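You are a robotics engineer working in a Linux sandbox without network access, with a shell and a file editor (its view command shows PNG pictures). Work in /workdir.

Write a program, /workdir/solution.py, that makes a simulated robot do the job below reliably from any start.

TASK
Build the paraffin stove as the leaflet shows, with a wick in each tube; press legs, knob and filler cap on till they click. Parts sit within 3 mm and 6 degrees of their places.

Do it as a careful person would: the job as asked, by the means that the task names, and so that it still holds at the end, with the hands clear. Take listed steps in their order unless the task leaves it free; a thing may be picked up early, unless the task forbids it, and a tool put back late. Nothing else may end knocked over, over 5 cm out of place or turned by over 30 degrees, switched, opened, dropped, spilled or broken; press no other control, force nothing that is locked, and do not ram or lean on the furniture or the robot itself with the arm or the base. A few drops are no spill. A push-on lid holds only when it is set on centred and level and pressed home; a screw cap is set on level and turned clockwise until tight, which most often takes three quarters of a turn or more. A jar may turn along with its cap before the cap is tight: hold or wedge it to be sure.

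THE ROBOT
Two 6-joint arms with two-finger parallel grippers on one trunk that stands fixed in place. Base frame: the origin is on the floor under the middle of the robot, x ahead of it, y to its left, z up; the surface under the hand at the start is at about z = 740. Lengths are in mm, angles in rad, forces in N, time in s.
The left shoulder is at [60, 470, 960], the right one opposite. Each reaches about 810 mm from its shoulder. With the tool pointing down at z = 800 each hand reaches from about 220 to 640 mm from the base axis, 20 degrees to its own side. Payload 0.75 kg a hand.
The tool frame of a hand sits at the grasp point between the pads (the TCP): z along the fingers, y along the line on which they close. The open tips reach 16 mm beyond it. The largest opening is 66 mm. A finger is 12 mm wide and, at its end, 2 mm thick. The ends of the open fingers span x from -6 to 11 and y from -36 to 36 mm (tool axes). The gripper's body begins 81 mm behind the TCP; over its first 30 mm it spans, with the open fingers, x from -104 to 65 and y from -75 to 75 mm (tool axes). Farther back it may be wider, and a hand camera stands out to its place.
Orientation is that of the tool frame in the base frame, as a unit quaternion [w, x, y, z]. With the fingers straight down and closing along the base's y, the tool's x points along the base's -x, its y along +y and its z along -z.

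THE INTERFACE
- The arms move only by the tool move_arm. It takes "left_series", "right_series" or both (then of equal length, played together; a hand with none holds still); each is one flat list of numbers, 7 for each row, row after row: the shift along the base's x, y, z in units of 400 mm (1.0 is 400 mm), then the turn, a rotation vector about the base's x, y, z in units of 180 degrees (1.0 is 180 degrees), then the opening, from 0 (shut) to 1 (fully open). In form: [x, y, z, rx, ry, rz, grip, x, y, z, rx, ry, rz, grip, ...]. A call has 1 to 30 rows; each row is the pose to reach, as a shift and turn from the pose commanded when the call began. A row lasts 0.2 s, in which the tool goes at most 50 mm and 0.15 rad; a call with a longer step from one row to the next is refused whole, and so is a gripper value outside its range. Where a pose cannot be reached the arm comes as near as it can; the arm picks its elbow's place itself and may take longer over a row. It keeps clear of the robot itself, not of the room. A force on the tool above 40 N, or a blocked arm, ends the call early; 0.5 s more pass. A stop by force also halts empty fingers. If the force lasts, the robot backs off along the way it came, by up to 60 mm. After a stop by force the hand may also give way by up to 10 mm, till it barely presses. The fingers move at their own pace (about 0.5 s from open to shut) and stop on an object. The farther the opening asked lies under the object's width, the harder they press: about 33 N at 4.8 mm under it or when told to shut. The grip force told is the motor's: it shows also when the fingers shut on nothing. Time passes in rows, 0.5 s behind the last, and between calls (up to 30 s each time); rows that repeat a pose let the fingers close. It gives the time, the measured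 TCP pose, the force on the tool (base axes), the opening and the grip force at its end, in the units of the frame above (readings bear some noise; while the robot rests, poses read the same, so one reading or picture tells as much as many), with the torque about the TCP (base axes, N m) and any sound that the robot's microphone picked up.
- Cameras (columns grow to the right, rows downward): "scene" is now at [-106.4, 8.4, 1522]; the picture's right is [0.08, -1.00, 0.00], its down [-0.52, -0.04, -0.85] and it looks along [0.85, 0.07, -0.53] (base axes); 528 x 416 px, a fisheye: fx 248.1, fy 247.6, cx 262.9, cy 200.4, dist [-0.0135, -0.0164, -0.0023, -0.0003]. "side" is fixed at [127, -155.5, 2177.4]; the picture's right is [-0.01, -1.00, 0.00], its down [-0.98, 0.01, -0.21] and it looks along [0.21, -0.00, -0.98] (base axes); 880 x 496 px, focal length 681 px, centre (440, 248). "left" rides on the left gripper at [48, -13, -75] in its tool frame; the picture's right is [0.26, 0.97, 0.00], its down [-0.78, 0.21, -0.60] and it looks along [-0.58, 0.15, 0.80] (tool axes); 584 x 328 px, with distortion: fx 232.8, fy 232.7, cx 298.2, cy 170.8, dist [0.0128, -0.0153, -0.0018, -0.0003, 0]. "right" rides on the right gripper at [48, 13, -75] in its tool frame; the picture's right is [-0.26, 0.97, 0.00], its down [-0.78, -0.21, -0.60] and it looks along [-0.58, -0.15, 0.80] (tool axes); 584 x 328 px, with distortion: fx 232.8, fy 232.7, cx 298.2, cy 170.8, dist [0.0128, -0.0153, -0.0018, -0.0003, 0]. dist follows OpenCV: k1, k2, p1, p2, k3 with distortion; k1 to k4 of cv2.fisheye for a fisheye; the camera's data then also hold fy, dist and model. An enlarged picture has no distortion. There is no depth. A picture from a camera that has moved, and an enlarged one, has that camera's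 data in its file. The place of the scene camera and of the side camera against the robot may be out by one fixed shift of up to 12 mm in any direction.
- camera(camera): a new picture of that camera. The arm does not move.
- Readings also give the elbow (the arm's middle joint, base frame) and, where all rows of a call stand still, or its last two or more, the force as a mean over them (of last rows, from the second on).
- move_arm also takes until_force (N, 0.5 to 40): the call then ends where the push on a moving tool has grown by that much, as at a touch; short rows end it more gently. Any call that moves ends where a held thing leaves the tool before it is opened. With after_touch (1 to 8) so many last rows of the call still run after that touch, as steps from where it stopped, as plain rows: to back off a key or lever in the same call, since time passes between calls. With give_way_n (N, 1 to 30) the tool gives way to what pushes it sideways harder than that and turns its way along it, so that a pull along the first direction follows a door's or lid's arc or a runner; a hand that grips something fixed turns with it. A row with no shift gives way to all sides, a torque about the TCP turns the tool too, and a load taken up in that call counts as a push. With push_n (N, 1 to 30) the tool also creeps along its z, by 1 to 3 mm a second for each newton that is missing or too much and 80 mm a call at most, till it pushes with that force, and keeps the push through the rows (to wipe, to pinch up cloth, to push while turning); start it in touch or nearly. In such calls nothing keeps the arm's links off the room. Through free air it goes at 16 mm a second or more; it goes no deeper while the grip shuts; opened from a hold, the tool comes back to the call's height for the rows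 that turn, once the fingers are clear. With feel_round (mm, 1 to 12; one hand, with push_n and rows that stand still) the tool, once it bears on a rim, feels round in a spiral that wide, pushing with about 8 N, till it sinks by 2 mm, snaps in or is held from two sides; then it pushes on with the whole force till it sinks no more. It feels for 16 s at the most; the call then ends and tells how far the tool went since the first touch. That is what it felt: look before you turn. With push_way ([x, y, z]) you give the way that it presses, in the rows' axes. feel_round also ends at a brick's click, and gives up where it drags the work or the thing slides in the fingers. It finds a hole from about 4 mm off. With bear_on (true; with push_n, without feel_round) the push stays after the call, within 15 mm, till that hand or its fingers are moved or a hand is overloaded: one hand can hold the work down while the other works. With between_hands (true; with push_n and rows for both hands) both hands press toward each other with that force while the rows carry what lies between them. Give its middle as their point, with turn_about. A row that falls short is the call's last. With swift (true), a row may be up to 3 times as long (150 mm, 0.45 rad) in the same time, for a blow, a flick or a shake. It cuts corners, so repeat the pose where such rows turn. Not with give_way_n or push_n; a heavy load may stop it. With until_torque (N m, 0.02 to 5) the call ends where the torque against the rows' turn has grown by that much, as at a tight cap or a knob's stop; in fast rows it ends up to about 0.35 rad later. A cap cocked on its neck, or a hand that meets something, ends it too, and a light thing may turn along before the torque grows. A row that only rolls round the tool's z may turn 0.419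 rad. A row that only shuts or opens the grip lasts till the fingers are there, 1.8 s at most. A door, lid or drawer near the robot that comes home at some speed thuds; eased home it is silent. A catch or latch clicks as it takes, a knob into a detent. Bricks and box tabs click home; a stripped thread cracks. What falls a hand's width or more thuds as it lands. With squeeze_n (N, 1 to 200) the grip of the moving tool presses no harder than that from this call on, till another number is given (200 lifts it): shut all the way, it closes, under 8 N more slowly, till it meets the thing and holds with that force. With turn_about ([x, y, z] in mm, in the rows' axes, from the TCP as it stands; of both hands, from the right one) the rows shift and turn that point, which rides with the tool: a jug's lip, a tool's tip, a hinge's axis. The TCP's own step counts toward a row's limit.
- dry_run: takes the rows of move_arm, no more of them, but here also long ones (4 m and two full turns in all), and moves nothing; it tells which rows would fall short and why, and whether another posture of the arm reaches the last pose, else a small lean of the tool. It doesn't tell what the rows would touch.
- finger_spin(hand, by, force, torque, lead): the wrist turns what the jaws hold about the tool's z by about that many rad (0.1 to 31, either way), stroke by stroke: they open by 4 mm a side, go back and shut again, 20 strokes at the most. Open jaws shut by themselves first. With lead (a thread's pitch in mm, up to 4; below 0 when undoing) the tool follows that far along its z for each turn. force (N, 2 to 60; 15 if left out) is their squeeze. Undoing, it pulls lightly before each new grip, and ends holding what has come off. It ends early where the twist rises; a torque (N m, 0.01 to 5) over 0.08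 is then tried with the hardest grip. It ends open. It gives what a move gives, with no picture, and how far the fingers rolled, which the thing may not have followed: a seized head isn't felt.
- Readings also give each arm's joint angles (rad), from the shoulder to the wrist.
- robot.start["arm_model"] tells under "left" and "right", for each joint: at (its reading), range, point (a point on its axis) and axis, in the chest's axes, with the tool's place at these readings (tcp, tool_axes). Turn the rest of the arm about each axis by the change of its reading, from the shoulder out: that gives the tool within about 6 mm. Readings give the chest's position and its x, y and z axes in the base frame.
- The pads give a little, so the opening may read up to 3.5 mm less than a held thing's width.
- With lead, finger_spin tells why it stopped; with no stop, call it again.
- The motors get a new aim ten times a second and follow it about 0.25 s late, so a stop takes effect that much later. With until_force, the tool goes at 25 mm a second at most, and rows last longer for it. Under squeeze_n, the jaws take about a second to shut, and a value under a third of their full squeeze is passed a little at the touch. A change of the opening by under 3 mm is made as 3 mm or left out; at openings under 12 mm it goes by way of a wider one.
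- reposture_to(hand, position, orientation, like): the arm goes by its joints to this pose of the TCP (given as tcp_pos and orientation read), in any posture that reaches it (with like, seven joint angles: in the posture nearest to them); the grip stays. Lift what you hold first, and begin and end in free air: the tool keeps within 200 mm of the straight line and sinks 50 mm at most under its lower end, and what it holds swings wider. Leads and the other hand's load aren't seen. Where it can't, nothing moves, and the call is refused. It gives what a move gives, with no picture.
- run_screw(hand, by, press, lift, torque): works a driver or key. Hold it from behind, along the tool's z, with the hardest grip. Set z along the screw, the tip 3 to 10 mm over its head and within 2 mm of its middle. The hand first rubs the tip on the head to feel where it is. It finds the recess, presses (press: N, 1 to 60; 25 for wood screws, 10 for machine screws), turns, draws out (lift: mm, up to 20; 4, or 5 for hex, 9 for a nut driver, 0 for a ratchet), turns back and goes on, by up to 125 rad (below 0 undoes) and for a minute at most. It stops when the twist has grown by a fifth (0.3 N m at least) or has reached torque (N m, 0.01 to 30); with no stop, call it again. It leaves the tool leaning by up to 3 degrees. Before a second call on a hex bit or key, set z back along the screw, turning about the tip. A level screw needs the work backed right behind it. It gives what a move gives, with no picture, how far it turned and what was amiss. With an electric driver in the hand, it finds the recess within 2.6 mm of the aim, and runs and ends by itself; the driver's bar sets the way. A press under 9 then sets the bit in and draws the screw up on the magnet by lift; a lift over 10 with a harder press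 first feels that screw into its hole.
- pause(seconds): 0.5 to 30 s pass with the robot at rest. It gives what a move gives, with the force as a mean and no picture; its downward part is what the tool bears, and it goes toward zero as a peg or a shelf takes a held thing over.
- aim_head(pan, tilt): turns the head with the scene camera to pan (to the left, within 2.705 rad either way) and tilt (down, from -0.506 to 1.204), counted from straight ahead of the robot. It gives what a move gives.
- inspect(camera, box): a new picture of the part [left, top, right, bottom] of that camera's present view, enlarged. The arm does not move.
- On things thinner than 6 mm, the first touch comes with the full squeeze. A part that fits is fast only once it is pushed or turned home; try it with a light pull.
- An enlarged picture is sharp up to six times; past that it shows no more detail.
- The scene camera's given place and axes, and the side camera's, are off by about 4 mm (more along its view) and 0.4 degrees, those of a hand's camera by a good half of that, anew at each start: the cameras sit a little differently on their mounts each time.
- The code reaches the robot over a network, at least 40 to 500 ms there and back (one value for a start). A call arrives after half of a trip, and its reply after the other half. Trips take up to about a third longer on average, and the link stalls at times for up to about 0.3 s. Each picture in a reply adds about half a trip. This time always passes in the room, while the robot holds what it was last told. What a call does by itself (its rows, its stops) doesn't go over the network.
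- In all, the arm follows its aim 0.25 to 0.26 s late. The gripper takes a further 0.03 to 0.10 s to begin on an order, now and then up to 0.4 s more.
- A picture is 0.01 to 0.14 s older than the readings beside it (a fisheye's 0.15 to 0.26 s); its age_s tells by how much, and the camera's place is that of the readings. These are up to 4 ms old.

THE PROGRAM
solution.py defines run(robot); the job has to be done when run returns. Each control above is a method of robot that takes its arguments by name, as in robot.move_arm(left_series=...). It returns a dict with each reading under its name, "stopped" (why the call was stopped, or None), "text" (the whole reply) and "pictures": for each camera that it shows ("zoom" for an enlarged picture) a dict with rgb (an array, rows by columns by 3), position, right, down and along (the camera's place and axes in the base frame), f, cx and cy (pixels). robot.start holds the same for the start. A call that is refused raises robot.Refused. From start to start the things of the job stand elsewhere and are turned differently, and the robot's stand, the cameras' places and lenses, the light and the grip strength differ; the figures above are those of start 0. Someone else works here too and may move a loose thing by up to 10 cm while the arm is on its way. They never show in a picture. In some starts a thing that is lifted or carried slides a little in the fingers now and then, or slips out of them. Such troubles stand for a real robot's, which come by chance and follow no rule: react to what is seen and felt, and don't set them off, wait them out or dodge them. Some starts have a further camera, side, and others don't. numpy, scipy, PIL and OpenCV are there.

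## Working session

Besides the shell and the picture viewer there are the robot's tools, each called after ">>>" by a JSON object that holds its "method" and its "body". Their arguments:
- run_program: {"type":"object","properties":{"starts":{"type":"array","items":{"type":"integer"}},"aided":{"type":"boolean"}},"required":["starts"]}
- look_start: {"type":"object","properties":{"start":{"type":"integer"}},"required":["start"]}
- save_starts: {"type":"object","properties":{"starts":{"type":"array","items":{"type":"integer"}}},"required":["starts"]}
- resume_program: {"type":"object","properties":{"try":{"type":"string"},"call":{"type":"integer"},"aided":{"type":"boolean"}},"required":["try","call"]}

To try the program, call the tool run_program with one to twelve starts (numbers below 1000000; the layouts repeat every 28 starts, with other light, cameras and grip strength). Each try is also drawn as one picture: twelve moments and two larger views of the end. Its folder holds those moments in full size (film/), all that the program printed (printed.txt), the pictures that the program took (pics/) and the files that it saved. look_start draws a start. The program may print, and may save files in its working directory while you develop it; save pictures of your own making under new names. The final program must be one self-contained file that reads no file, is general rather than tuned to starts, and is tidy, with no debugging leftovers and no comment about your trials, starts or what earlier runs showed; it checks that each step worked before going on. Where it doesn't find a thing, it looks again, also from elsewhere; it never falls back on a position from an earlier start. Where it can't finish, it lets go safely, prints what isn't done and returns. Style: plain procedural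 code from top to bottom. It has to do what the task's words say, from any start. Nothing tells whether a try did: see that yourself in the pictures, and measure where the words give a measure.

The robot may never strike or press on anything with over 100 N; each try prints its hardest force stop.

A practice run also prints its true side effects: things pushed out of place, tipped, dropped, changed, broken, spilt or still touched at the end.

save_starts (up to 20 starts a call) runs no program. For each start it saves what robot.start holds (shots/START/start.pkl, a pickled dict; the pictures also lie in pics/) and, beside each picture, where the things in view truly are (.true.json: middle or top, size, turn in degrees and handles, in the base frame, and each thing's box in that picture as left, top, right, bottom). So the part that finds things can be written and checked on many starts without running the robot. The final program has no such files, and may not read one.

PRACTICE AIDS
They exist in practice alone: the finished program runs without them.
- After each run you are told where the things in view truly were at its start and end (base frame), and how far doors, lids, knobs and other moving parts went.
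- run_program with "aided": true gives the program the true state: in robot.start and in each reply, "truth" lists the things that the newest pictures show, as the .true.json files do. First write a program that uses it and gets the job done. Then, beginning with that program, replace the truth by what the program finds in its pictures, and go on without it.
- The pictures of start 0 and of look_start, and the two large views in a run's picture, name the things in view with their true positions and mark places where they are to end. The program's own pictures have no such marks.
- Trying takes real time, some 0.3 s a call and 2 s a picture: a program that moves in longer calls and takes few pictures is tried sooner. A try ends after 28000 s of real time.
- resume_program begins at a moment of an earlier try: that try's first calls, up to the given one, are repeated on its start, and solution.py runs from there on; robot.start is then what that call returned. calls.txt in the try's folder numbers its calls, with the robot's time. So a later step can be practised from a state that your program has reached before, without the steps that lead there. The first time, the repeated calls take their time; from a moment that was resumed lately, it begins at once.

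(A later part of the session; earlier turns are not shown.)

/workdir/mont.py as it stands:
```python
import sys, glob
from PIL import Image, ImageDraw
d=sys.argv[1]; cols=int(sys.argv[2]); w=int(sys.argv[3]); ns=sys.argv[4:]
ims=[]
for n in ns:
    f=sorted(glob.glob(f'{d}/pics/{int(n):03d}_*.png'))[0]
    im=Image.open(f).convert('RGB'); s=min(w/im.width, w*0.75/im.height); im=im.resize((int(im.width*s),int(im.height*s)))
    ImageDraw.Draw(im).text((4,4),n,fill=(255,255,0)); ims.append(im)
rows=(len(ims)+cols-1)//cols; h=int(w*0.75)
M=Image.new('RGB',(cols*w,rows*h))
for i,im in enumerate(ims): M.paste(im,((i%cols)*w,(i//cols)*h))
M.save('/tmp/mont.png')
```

View /tmp/m134.png

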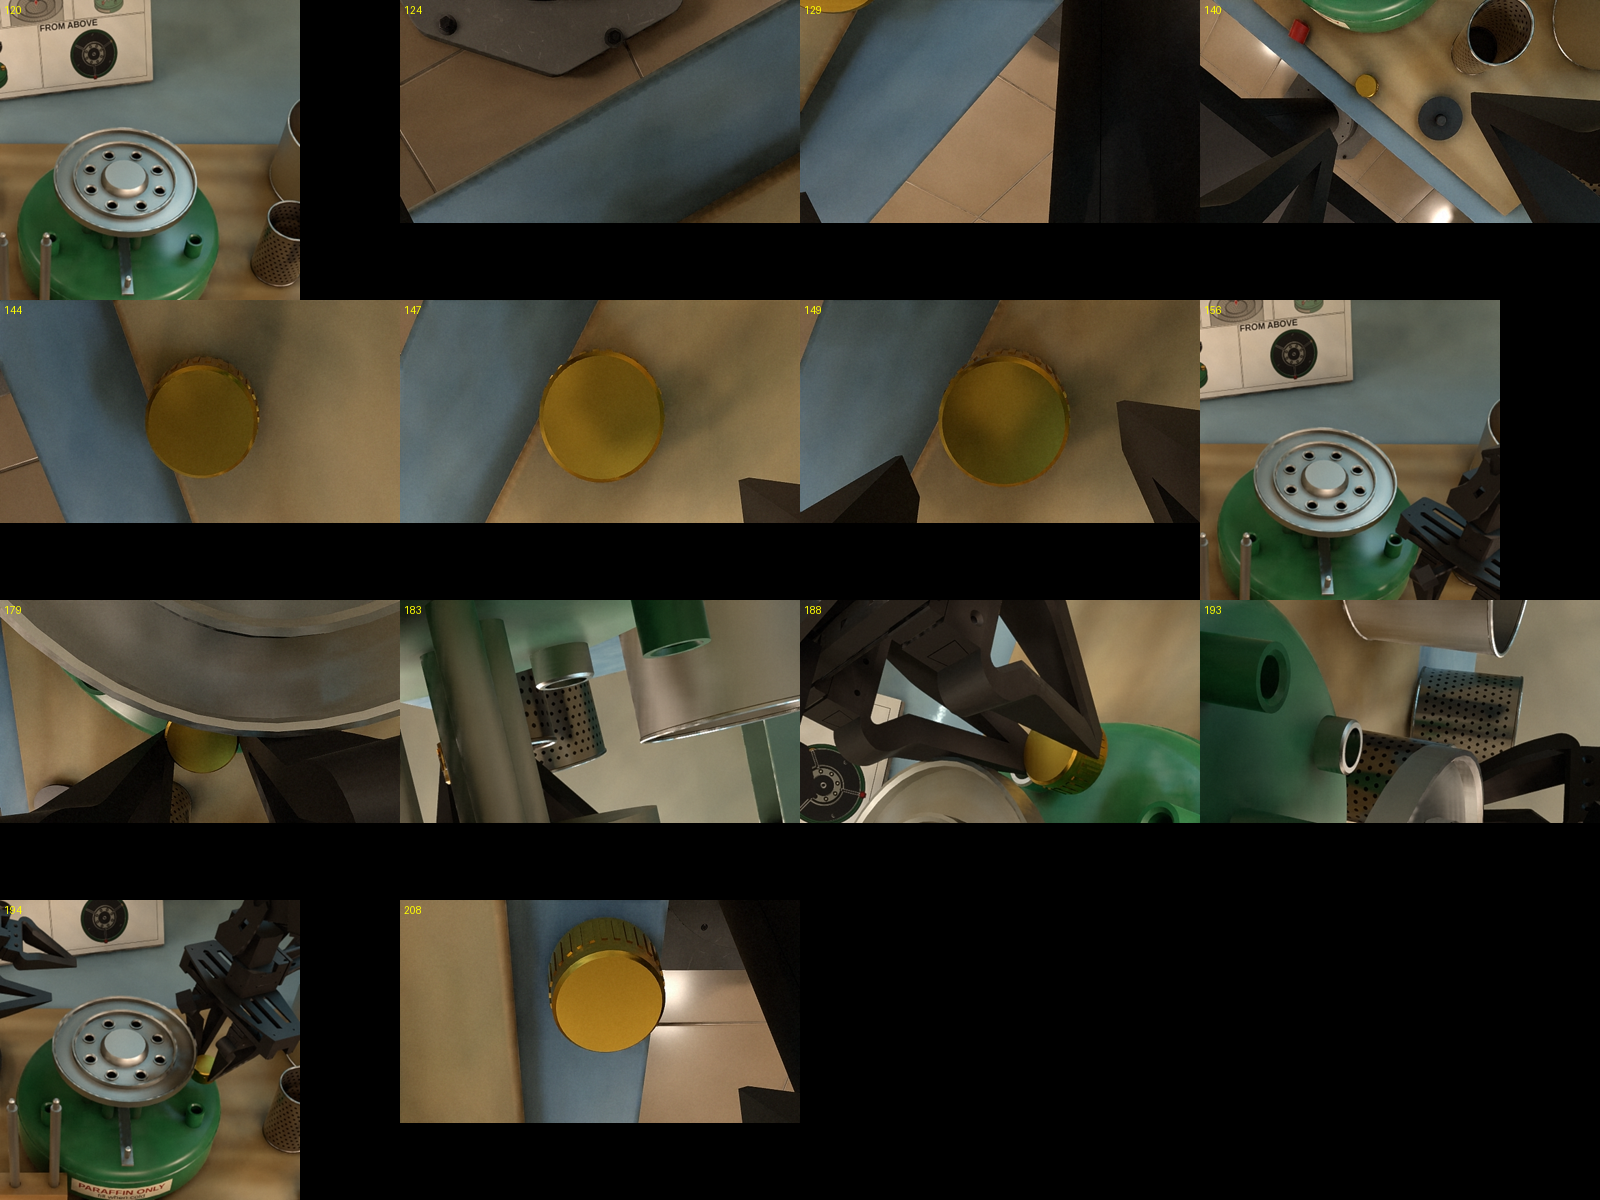

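```bash
cd /workdir; cat src/e_calib.py; cat src/a_core.py; python3 mont.py runs/035_start134 5 320 9 20 26 33 40 46 52 59 64 68 74 79 85 90 95 99 105 112 117 120; cp /tmp/mont.png /tmp/m134.png
```

```text
# ---------------------------------------------------------------- calibration

FINGER_EDGES = [[(9.8, 33, 16), (-0.9, 33, 16)], [(-0.9, 33, 16), (-19.4, 38.2, -35)],
                [(8.5, 37.6, 15), (19.4, 58.4, -37)]]
OPEN_FINGERS = model([tube(0, 1, 0, 1)], lines=np.vstack([FINGER_EDGES, np.multiply(FINGER_EDGES, [1, -1, 1])]))


def find_mount(arm, pic):
    """How the camera sits on the hand, by the outline of the open fingers."""
    tool = tool_pose(arm, pic.q)
    pic.doubt = 0.
    seen = fit(OPEN_FINGERS, tool, slack([1.7, 1.7, 3], 0.2, camera_pose(pic)[:3, 3], tool[:3, :3]), [pic], None)
    pic.doubt = 0.4
    arm.mount_slack = np.repeat([0.3, 0.15 * DEG] if seen.score > 0.5 else [2., 0.2 * DEG], 3)
    arm.mount = arm.mount_guess = inv(seen.pose) @ camera_pose(pic) if seen.score > 0.5 else arm.mount


def adjust():
    """Fits the arms' bases, joint zeros and camera mounts, and the tank's place, to all views of the tank."""
    arm_slack = np.r_[[5.] * 3, [0.5 * DEG] * 3, np.array([1, 1, 1, 2.5, 2.5, 2.5]) * DEG]
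    first, before = WORLD.tank_guess, WORLD.tank.pose

    def misses(x):
        for arm, y in zip(WORLD.arms, x[4:].reshape(2, 18)):
            y = y * np.r_[arm_slack, arm.mount_slack]
            arm.base, arm.offset = twist(y[:6], arm.shoulder), y[6:12]
            arm.mount = arm.mount_guess @ twist(y[12:])
        WORLD.tank.pose = twist(np.r_[x[:3] * 15, 0, 0, x[3] * 5 * DEG], first[:3, 3]) @ first
        out = [v.weight @ gap(tool_pose(v.arm, v.q) @ v.arm.mount @ v.tank, WORLD.tank.pose, TANK.middle)
               for v in WORLD.views]
        return np.concatenate([r / (1 + (r @ r) / 60) ** 0.25 for r in out] + [x])

    WORLD.errors = least_squares(misses, WORLD.errors, max_nfev=12).x
    misfit = norm(misses(WORLD.errors)[:6 * len(WORLD.views)].reshape(-1, 6))
    change = WORLD.tank.pose @ inv(before)
    WORLD.scene_fix = change @ WORLD.scene_fix
    for thing in WORLD.things:
        if thing.pose is not None and thing is not WORLD.tank:
            thing.pose = change @ thing.pose
    return misfit


def note_view(pic, seen):
    camera, pivot = camera_pose(pic), carry(seen.pose, TANK.middle)
    floor = spread(slack(0.15, 0.08) + slack(0.1, 0.04, camera[:3, 3]), pivot)
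    weight = inv(np.linalg.cholesky(seen.cover + floor @ floor.T))
    WORLD.views.append(Record(arm=pic.arm, q=pic.q, tank=inv(camera) @ seen.pose, weight=weight))


def calibrate(arm):
    """Looks at the tank from many postures and learns where the hand truly is."""
    tank = WORLD.tank
    lever = np.array([2, 2, 2, 1, 1.5, 0.6])
    taken, blind = [], 0
    for _ in range(16):
        target = carry(tank.pose, [0, 0, 105])
        options = lookouts(arm, target, (190, 300), (15 * DEG, 62 * DEG), spare=75 if len(taken) < 3 else 45)
        if not len(options):
            continue
        novelty = np.min([norm((options - q) * lever) for q in taken], 0) if taken else 0
        travel(arm, options[np.argmax(novelty - 0.35 * norm((options - arm.q) * lever))])
        steady(arm)
        doubt = 1 / (1 + len(taken))
        pic = zoom(arm, target, 90 + 30 * doubt)
        wrist = carry(tool_pose(arm), -HAND * UP)
        pic.doubt = 0.
        slacks = slack(2 + 7 * doubt, 1 + doubt) + slack(0, 2.3 * doubt, wrist)
        seen = fit(TANK, tank.pose, slacks, [pic], screens(tank))
        if seen.score > 0.42 and seen.count > 120:
            taken.append(arm.q)
            note_view(pic, seen)
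            misfit, blind = adjust(), -1
        blind += 1
        if len(taken) == 9 or blind == 3:
            break
    if len(taken) < 6 or blind == 3 or np.median(misfit[-len(taken):]) > 5:
        raise Trouble(f'the {arm.side} arm could not be calibrated')
    arm.calibrated = True


"""Builds the paraffin stove: filler cap, knob, wicks, sleeves, wind shield, flame spreader, legs and pot stand.

All places are measured by fitting edge models of the parts to the pictures. Both arms are first calibrated on the
tank. One hand then carries a part while the other hand's camera watches it go in. Poses are 4 x 4 matrices in mm.
"""
import cv2
import numpy as np
from scipy.optimize import least_squares
from scipy.spatial.transform import Rotation


class Record:
    """A bundle of named values."""

    def __init__(self, **values):
        vars(self).update(values)


class Trouble(Exception):
    """A step did not work out."""


DEG = np.pi / 180
UP = np.array([0., 0., 1.])
RNG = np.random.default_rng(0)
WORLD = Record(robot=None, arms=[], things=[], built=[], tank=None, board=None, table=None, scene=None,
               scene_fix=np.eye(4), first_tiles=None, tank_guess=None, errors=None, views=[], worker=None,
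               current=None, doubtful=False)


# ---------------------------------------------------------------- poses

def shift(x, y=None, z=None):
    p = np.asarray(x, float) if y is None else np.stack(np.broadcast_arrays(x, y, z), -1)
    T = np.tile(np.eye(4), p.shape[:-1] + (1, 1))
    T[..., :3, 3] = p
    return T


def spin(axis, angle):
    angle = np.asarray(angle, float)
    T = np.tile(np.eye(4), angle.shape + (1, 1))
    i, j = (axis + 1) % 3, (axis + 2) % 3
    T[..., i, i] = T[..., j, j] = np.cos(angle)
    T[..., j, i] = np.sin(angle)
    T[..., i, j] = -np.sin(angle)
    return T


def twist(x, pivot=np.zeros(3)):
    """Turns by the rotation vector x[3:] about the pivot and shifts by x[:3]."""
    T = np.eye(4)
    T[:3, :3] = Rotation.from_rotvec(x[3:]).as_matrix()
    T[:3, 3] = x[:3] + pivot - T[:3, :3] @ pivot
    return T


def gap(A, B, point=np.zeros(3)):
    """Shift of a body's point and turn of the body on the way from pose B to pose A."""
    return np.r_[carry(A, point) - carry(B, point), Rotation.from_matrix(A[:3, :3] @ B[:3, :3].T).as_rotvec()]


def inv(T):
    return np.linalg.inv(T)


def carry(T, points):
    points = np.asarray(points, float)
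    if points.ndim == 1:
        return T[..., :3, :3] @ points + T[..., :3, 3]
    return points @ np.swapaxes(T[..., :3, :3], -1, -2) + T[..., None, :3, 3]


def norm(v):
    return np.linalg.norm(v, axis=-1)


def unit(v):
    return v / (norm(v)[..., None] + 1e-12)


def polar(radius, angle, z=0.):
    return np.stack(np.broadcast_arrays(radius * np.cos(angle), radius * np.sin(angle), z), -1)


def swing(a, b, pivot):
    """The smallest turn about the pivot that takes direction a to direction b."""
    axis = np.cross(a, b)
    return twist(np.r_[0, 0, 0, unit(axis) * np.arctan2(norm(axis), a @ b)], pivot)


# ---------------------------------------------------------------- arm kinematics

JOINTS = [0, 1, 3, 4, 5, 6]
LOWEST = np.array([-1.9, -1.3, 0.35, -2.7, -1.75, -2.95])
HIGHEST = np.array([1.9, 1.15, 2.9, 2.7, 2.0, 2.95])
ELBOW = np.array([59.55, 0., 300.])
FOREARM, HAND, LONGEST = 300., 199.74, 592.
PAD = np.array([4., 0., 10.])
STIFFNESS = np.array([157., 200., 350., 50., 117., 25.])
LEVERS = np.array([600., 650., 450., 150., 250., 100.])


def links(arm, q):
    """Upper arm, forearm and tool as the robot itself reckons them."""
    q = np.asarray(q)
    upper = shift(arm.shoulder) @ spin(2, q[..., 0]) @ spin(1, q[..., 1])
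    fore = upper @ shift(ELBOW) @ spin(1, q[..., 2])
    wrist = fore @ shift(FOREARM * UP) @ spin(2, q[..., 3]) @ spin(1, q[..., 4]) @ spin(2, q[..., 5])
    return upper, fore, wrist @ shift(HAND * UP)


def tool_pose(arm, q=None):
    """Where the tool truly is."""
    return arm.base @ links(arm, (arm.q if q is None else q) + arm.offset)[2]


def solve_read(arm, T, bend):
    """Joint angles for tool poses as the robot reckons them; bend is the sign of the wrist's pitch."""
    w = carry(T, -HAND * UP) - arm.shoulder
    d, upper = np.minimum(norm(w), 605.), norm(ELBOW)
    lean = np.arctan2(norm(w[..., :2]), w[..., 2])
    q1 = np.arctan2(w[..., 1], w[..., 0])
    q2 = lean - np.arccos(np.clip((upper ** 2 + d * d - FOREARM ** 2) / (2 * upper * d), -1, 1))
    q2 = q2 - np.arctan2(ELBOW[0], ELBOW[2])
    q3 = lean + np.arccos(np.clip((FOREARM ** 2 + d * d - upper ** 2) / (2 * FOREARM * d), -1, 1)) - q2
    M = spin(1, -q2 - q3) @ spin(2, -q1) @ T
    return np.stack([q1, q2, q3, np.arctan2(bend * M[..., 1, 2], bend * M[..., 0, 2]),
                     bend * np.arccos(np.clip(M[..., 2, 2], -1, 1)),
                     np.arctan2(bend * M[..., 2, 1], -bend * M[..., 2, 0])], -1)


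def solve(arm, T, bend=None):
    """Joint angles that bring the tool truly to T."""
    bend = np.sign(arm.q[4] + arm.offset[4]) if bend is None else bend
    return solve_read(arm, inv(arm.base) @ T, bend) - arm.offset


def stretch(q):
    """Distance from shoulder to wrist."""
    fold = q[..., 2] - np.arctan2(ELBOW[0], ELBOW[2])
    return np.sqrt(ELBOW @ ELBOW + FOREARM ** 2 + 2 * norm(ELBOW) * FOREARM * np.cos(fold))


def reachable(q, spare=0.):
    inside = ((q > LOWEST + spare) & (q < HIGHEST - spare)).all(-1)
    return inside & (stretch(q) < LONGEST - 100 * spare) & (np.abs(q[..., 4]) > 0.17 + spare)


def jacobian(arm, q, point=np.zeros(3)):
    here = links(arm, q)[2]
    return np.array([gap(T, here, point) for T in links(arm, q + 1e-5 * np.eye(6))[2]]).T * 1e5
```

View /tmp/m134.png

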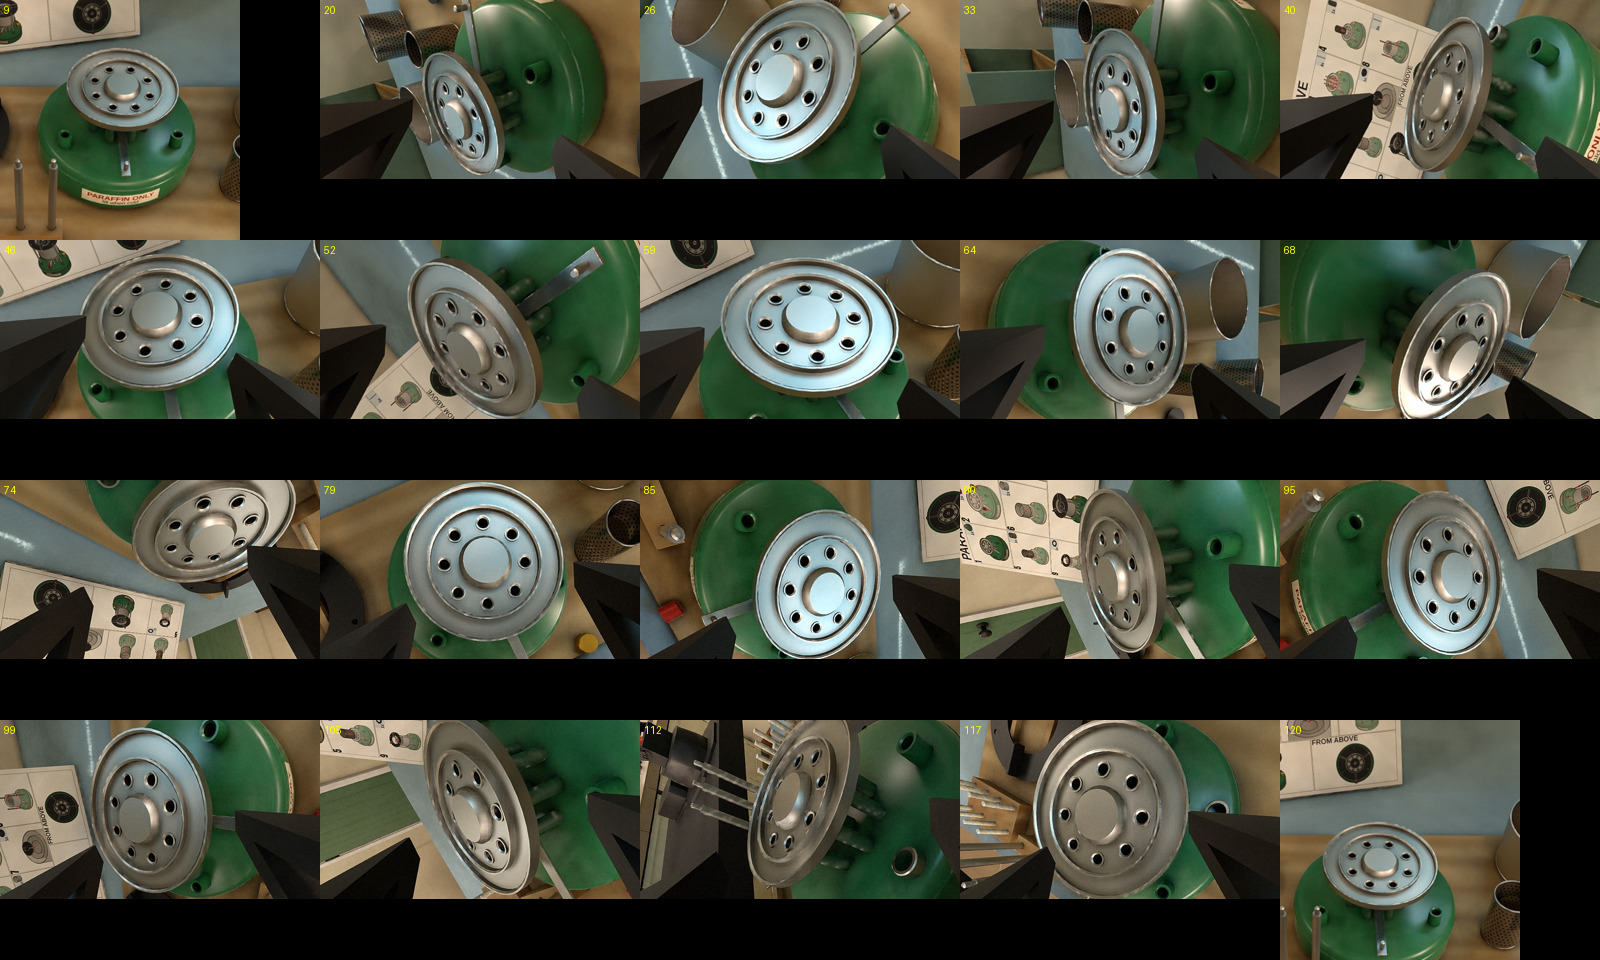

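```bash
cd /workdir; ls runs/035_start139/pics | grep png | head -36 | tr '\n' ' '; N=$(ls runs/035_start139/pics | grep zoom.png | cut -c1-3 | sed -n '2p;9,11p;18,19p' | tr '\n' ' '); python3 mont.py runs/035_start139 5 320 $N 116 122 131 147; cp /tmp/mont.png /tmp/m139.png; python3 mont.py runs/035_start140 4 400 725 727 731 743 745 755 766 778 789 800 802; cp /tmp/mont.png /tmp/m140.png; sed -n '720,815p' runs/035_start140/calls.txt | cut -c1-110 | head -50
```

```text
000_left.png 000_right.png 000_scene.png 000_side.png 007_scene.png 008_zoom.png 009_zoom.png 010_zoom.png 011_zoom.png 012_zoom.png 013_zoom.png 014_zoom.png 015_zoom.png 019_zoom.png 024_zoom.png 030_zoom.png 035_zoom.png 042_zoom.png 047_zoom.png 052_zoom.png 057_zoom.png 062_zoom.png 068_zoom.png 073_zoom.png 079_zoom.png 085_zoom.png 093_zoom.png 099_zoom.png 103_zoom.png 109_zoom.png 113_zoom.png 116_zoom.png 122_zoom.png 131_zoom.png 137_zoom.png 138_zoom.png 720 1056.3 s inspect
721 1057.8 s move_arm
722 1057.9 s inspect
723 1060.5 s reposture_to
724 1062.5 s reposture_to
725 1064.6 s reposture_to
726 1065.6 s reposture_to
727 1066.7 s move_arm
728 1068.8 s reposture_to
729 1070.7 s reposture_to
730 1072.3 s move_arm
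731 1072.5 s inspect
732 1073.9 s move_arm
733 1074.1 s inspect
734 1077.5 s reposture_to
735 1079.4 s reposture_to
736 1080.8 s reposture_to
737 1081.8 s move_arm
738 1084.0 s reposture_to
739 1086.0 s reposture_to
740 1087.7 s move_arm
741 1087.8 s inspect
742 1089.0 s move_arm
743 1089.2 s inspect
744 1092.2 s reposture_to
745 1094.2 s reposture_to
746 1095.5 s reposture_to
747 1096.9 s reposture_to
748 1098.3 s reposture_to
749 1098.5 s inspect
750 1098.7 s inspect
751 1098.9 s inspect
752 1099.2 s inspect
753 1099.4 s inspect
754 1099.6 s inspect
755 1131.4 s reposture_to
756 1133.1 s reposture_to
757 1134.8 s move_arm
758 1134.9 s inspect
759 1149.0 s reposture_to
760 1150.8 s reposture_to
761 1150.9 s inspect
762 1164.3 s reposture_to
763 1166.0 s reposture_to
764 1167.7 s move_arm
765 1167.8 s inspect
766 1181.0 s reposture_to
767 1181.2 s inspect
768 1196.1 s reposture_to
769 1197.8 s reposture_to
```

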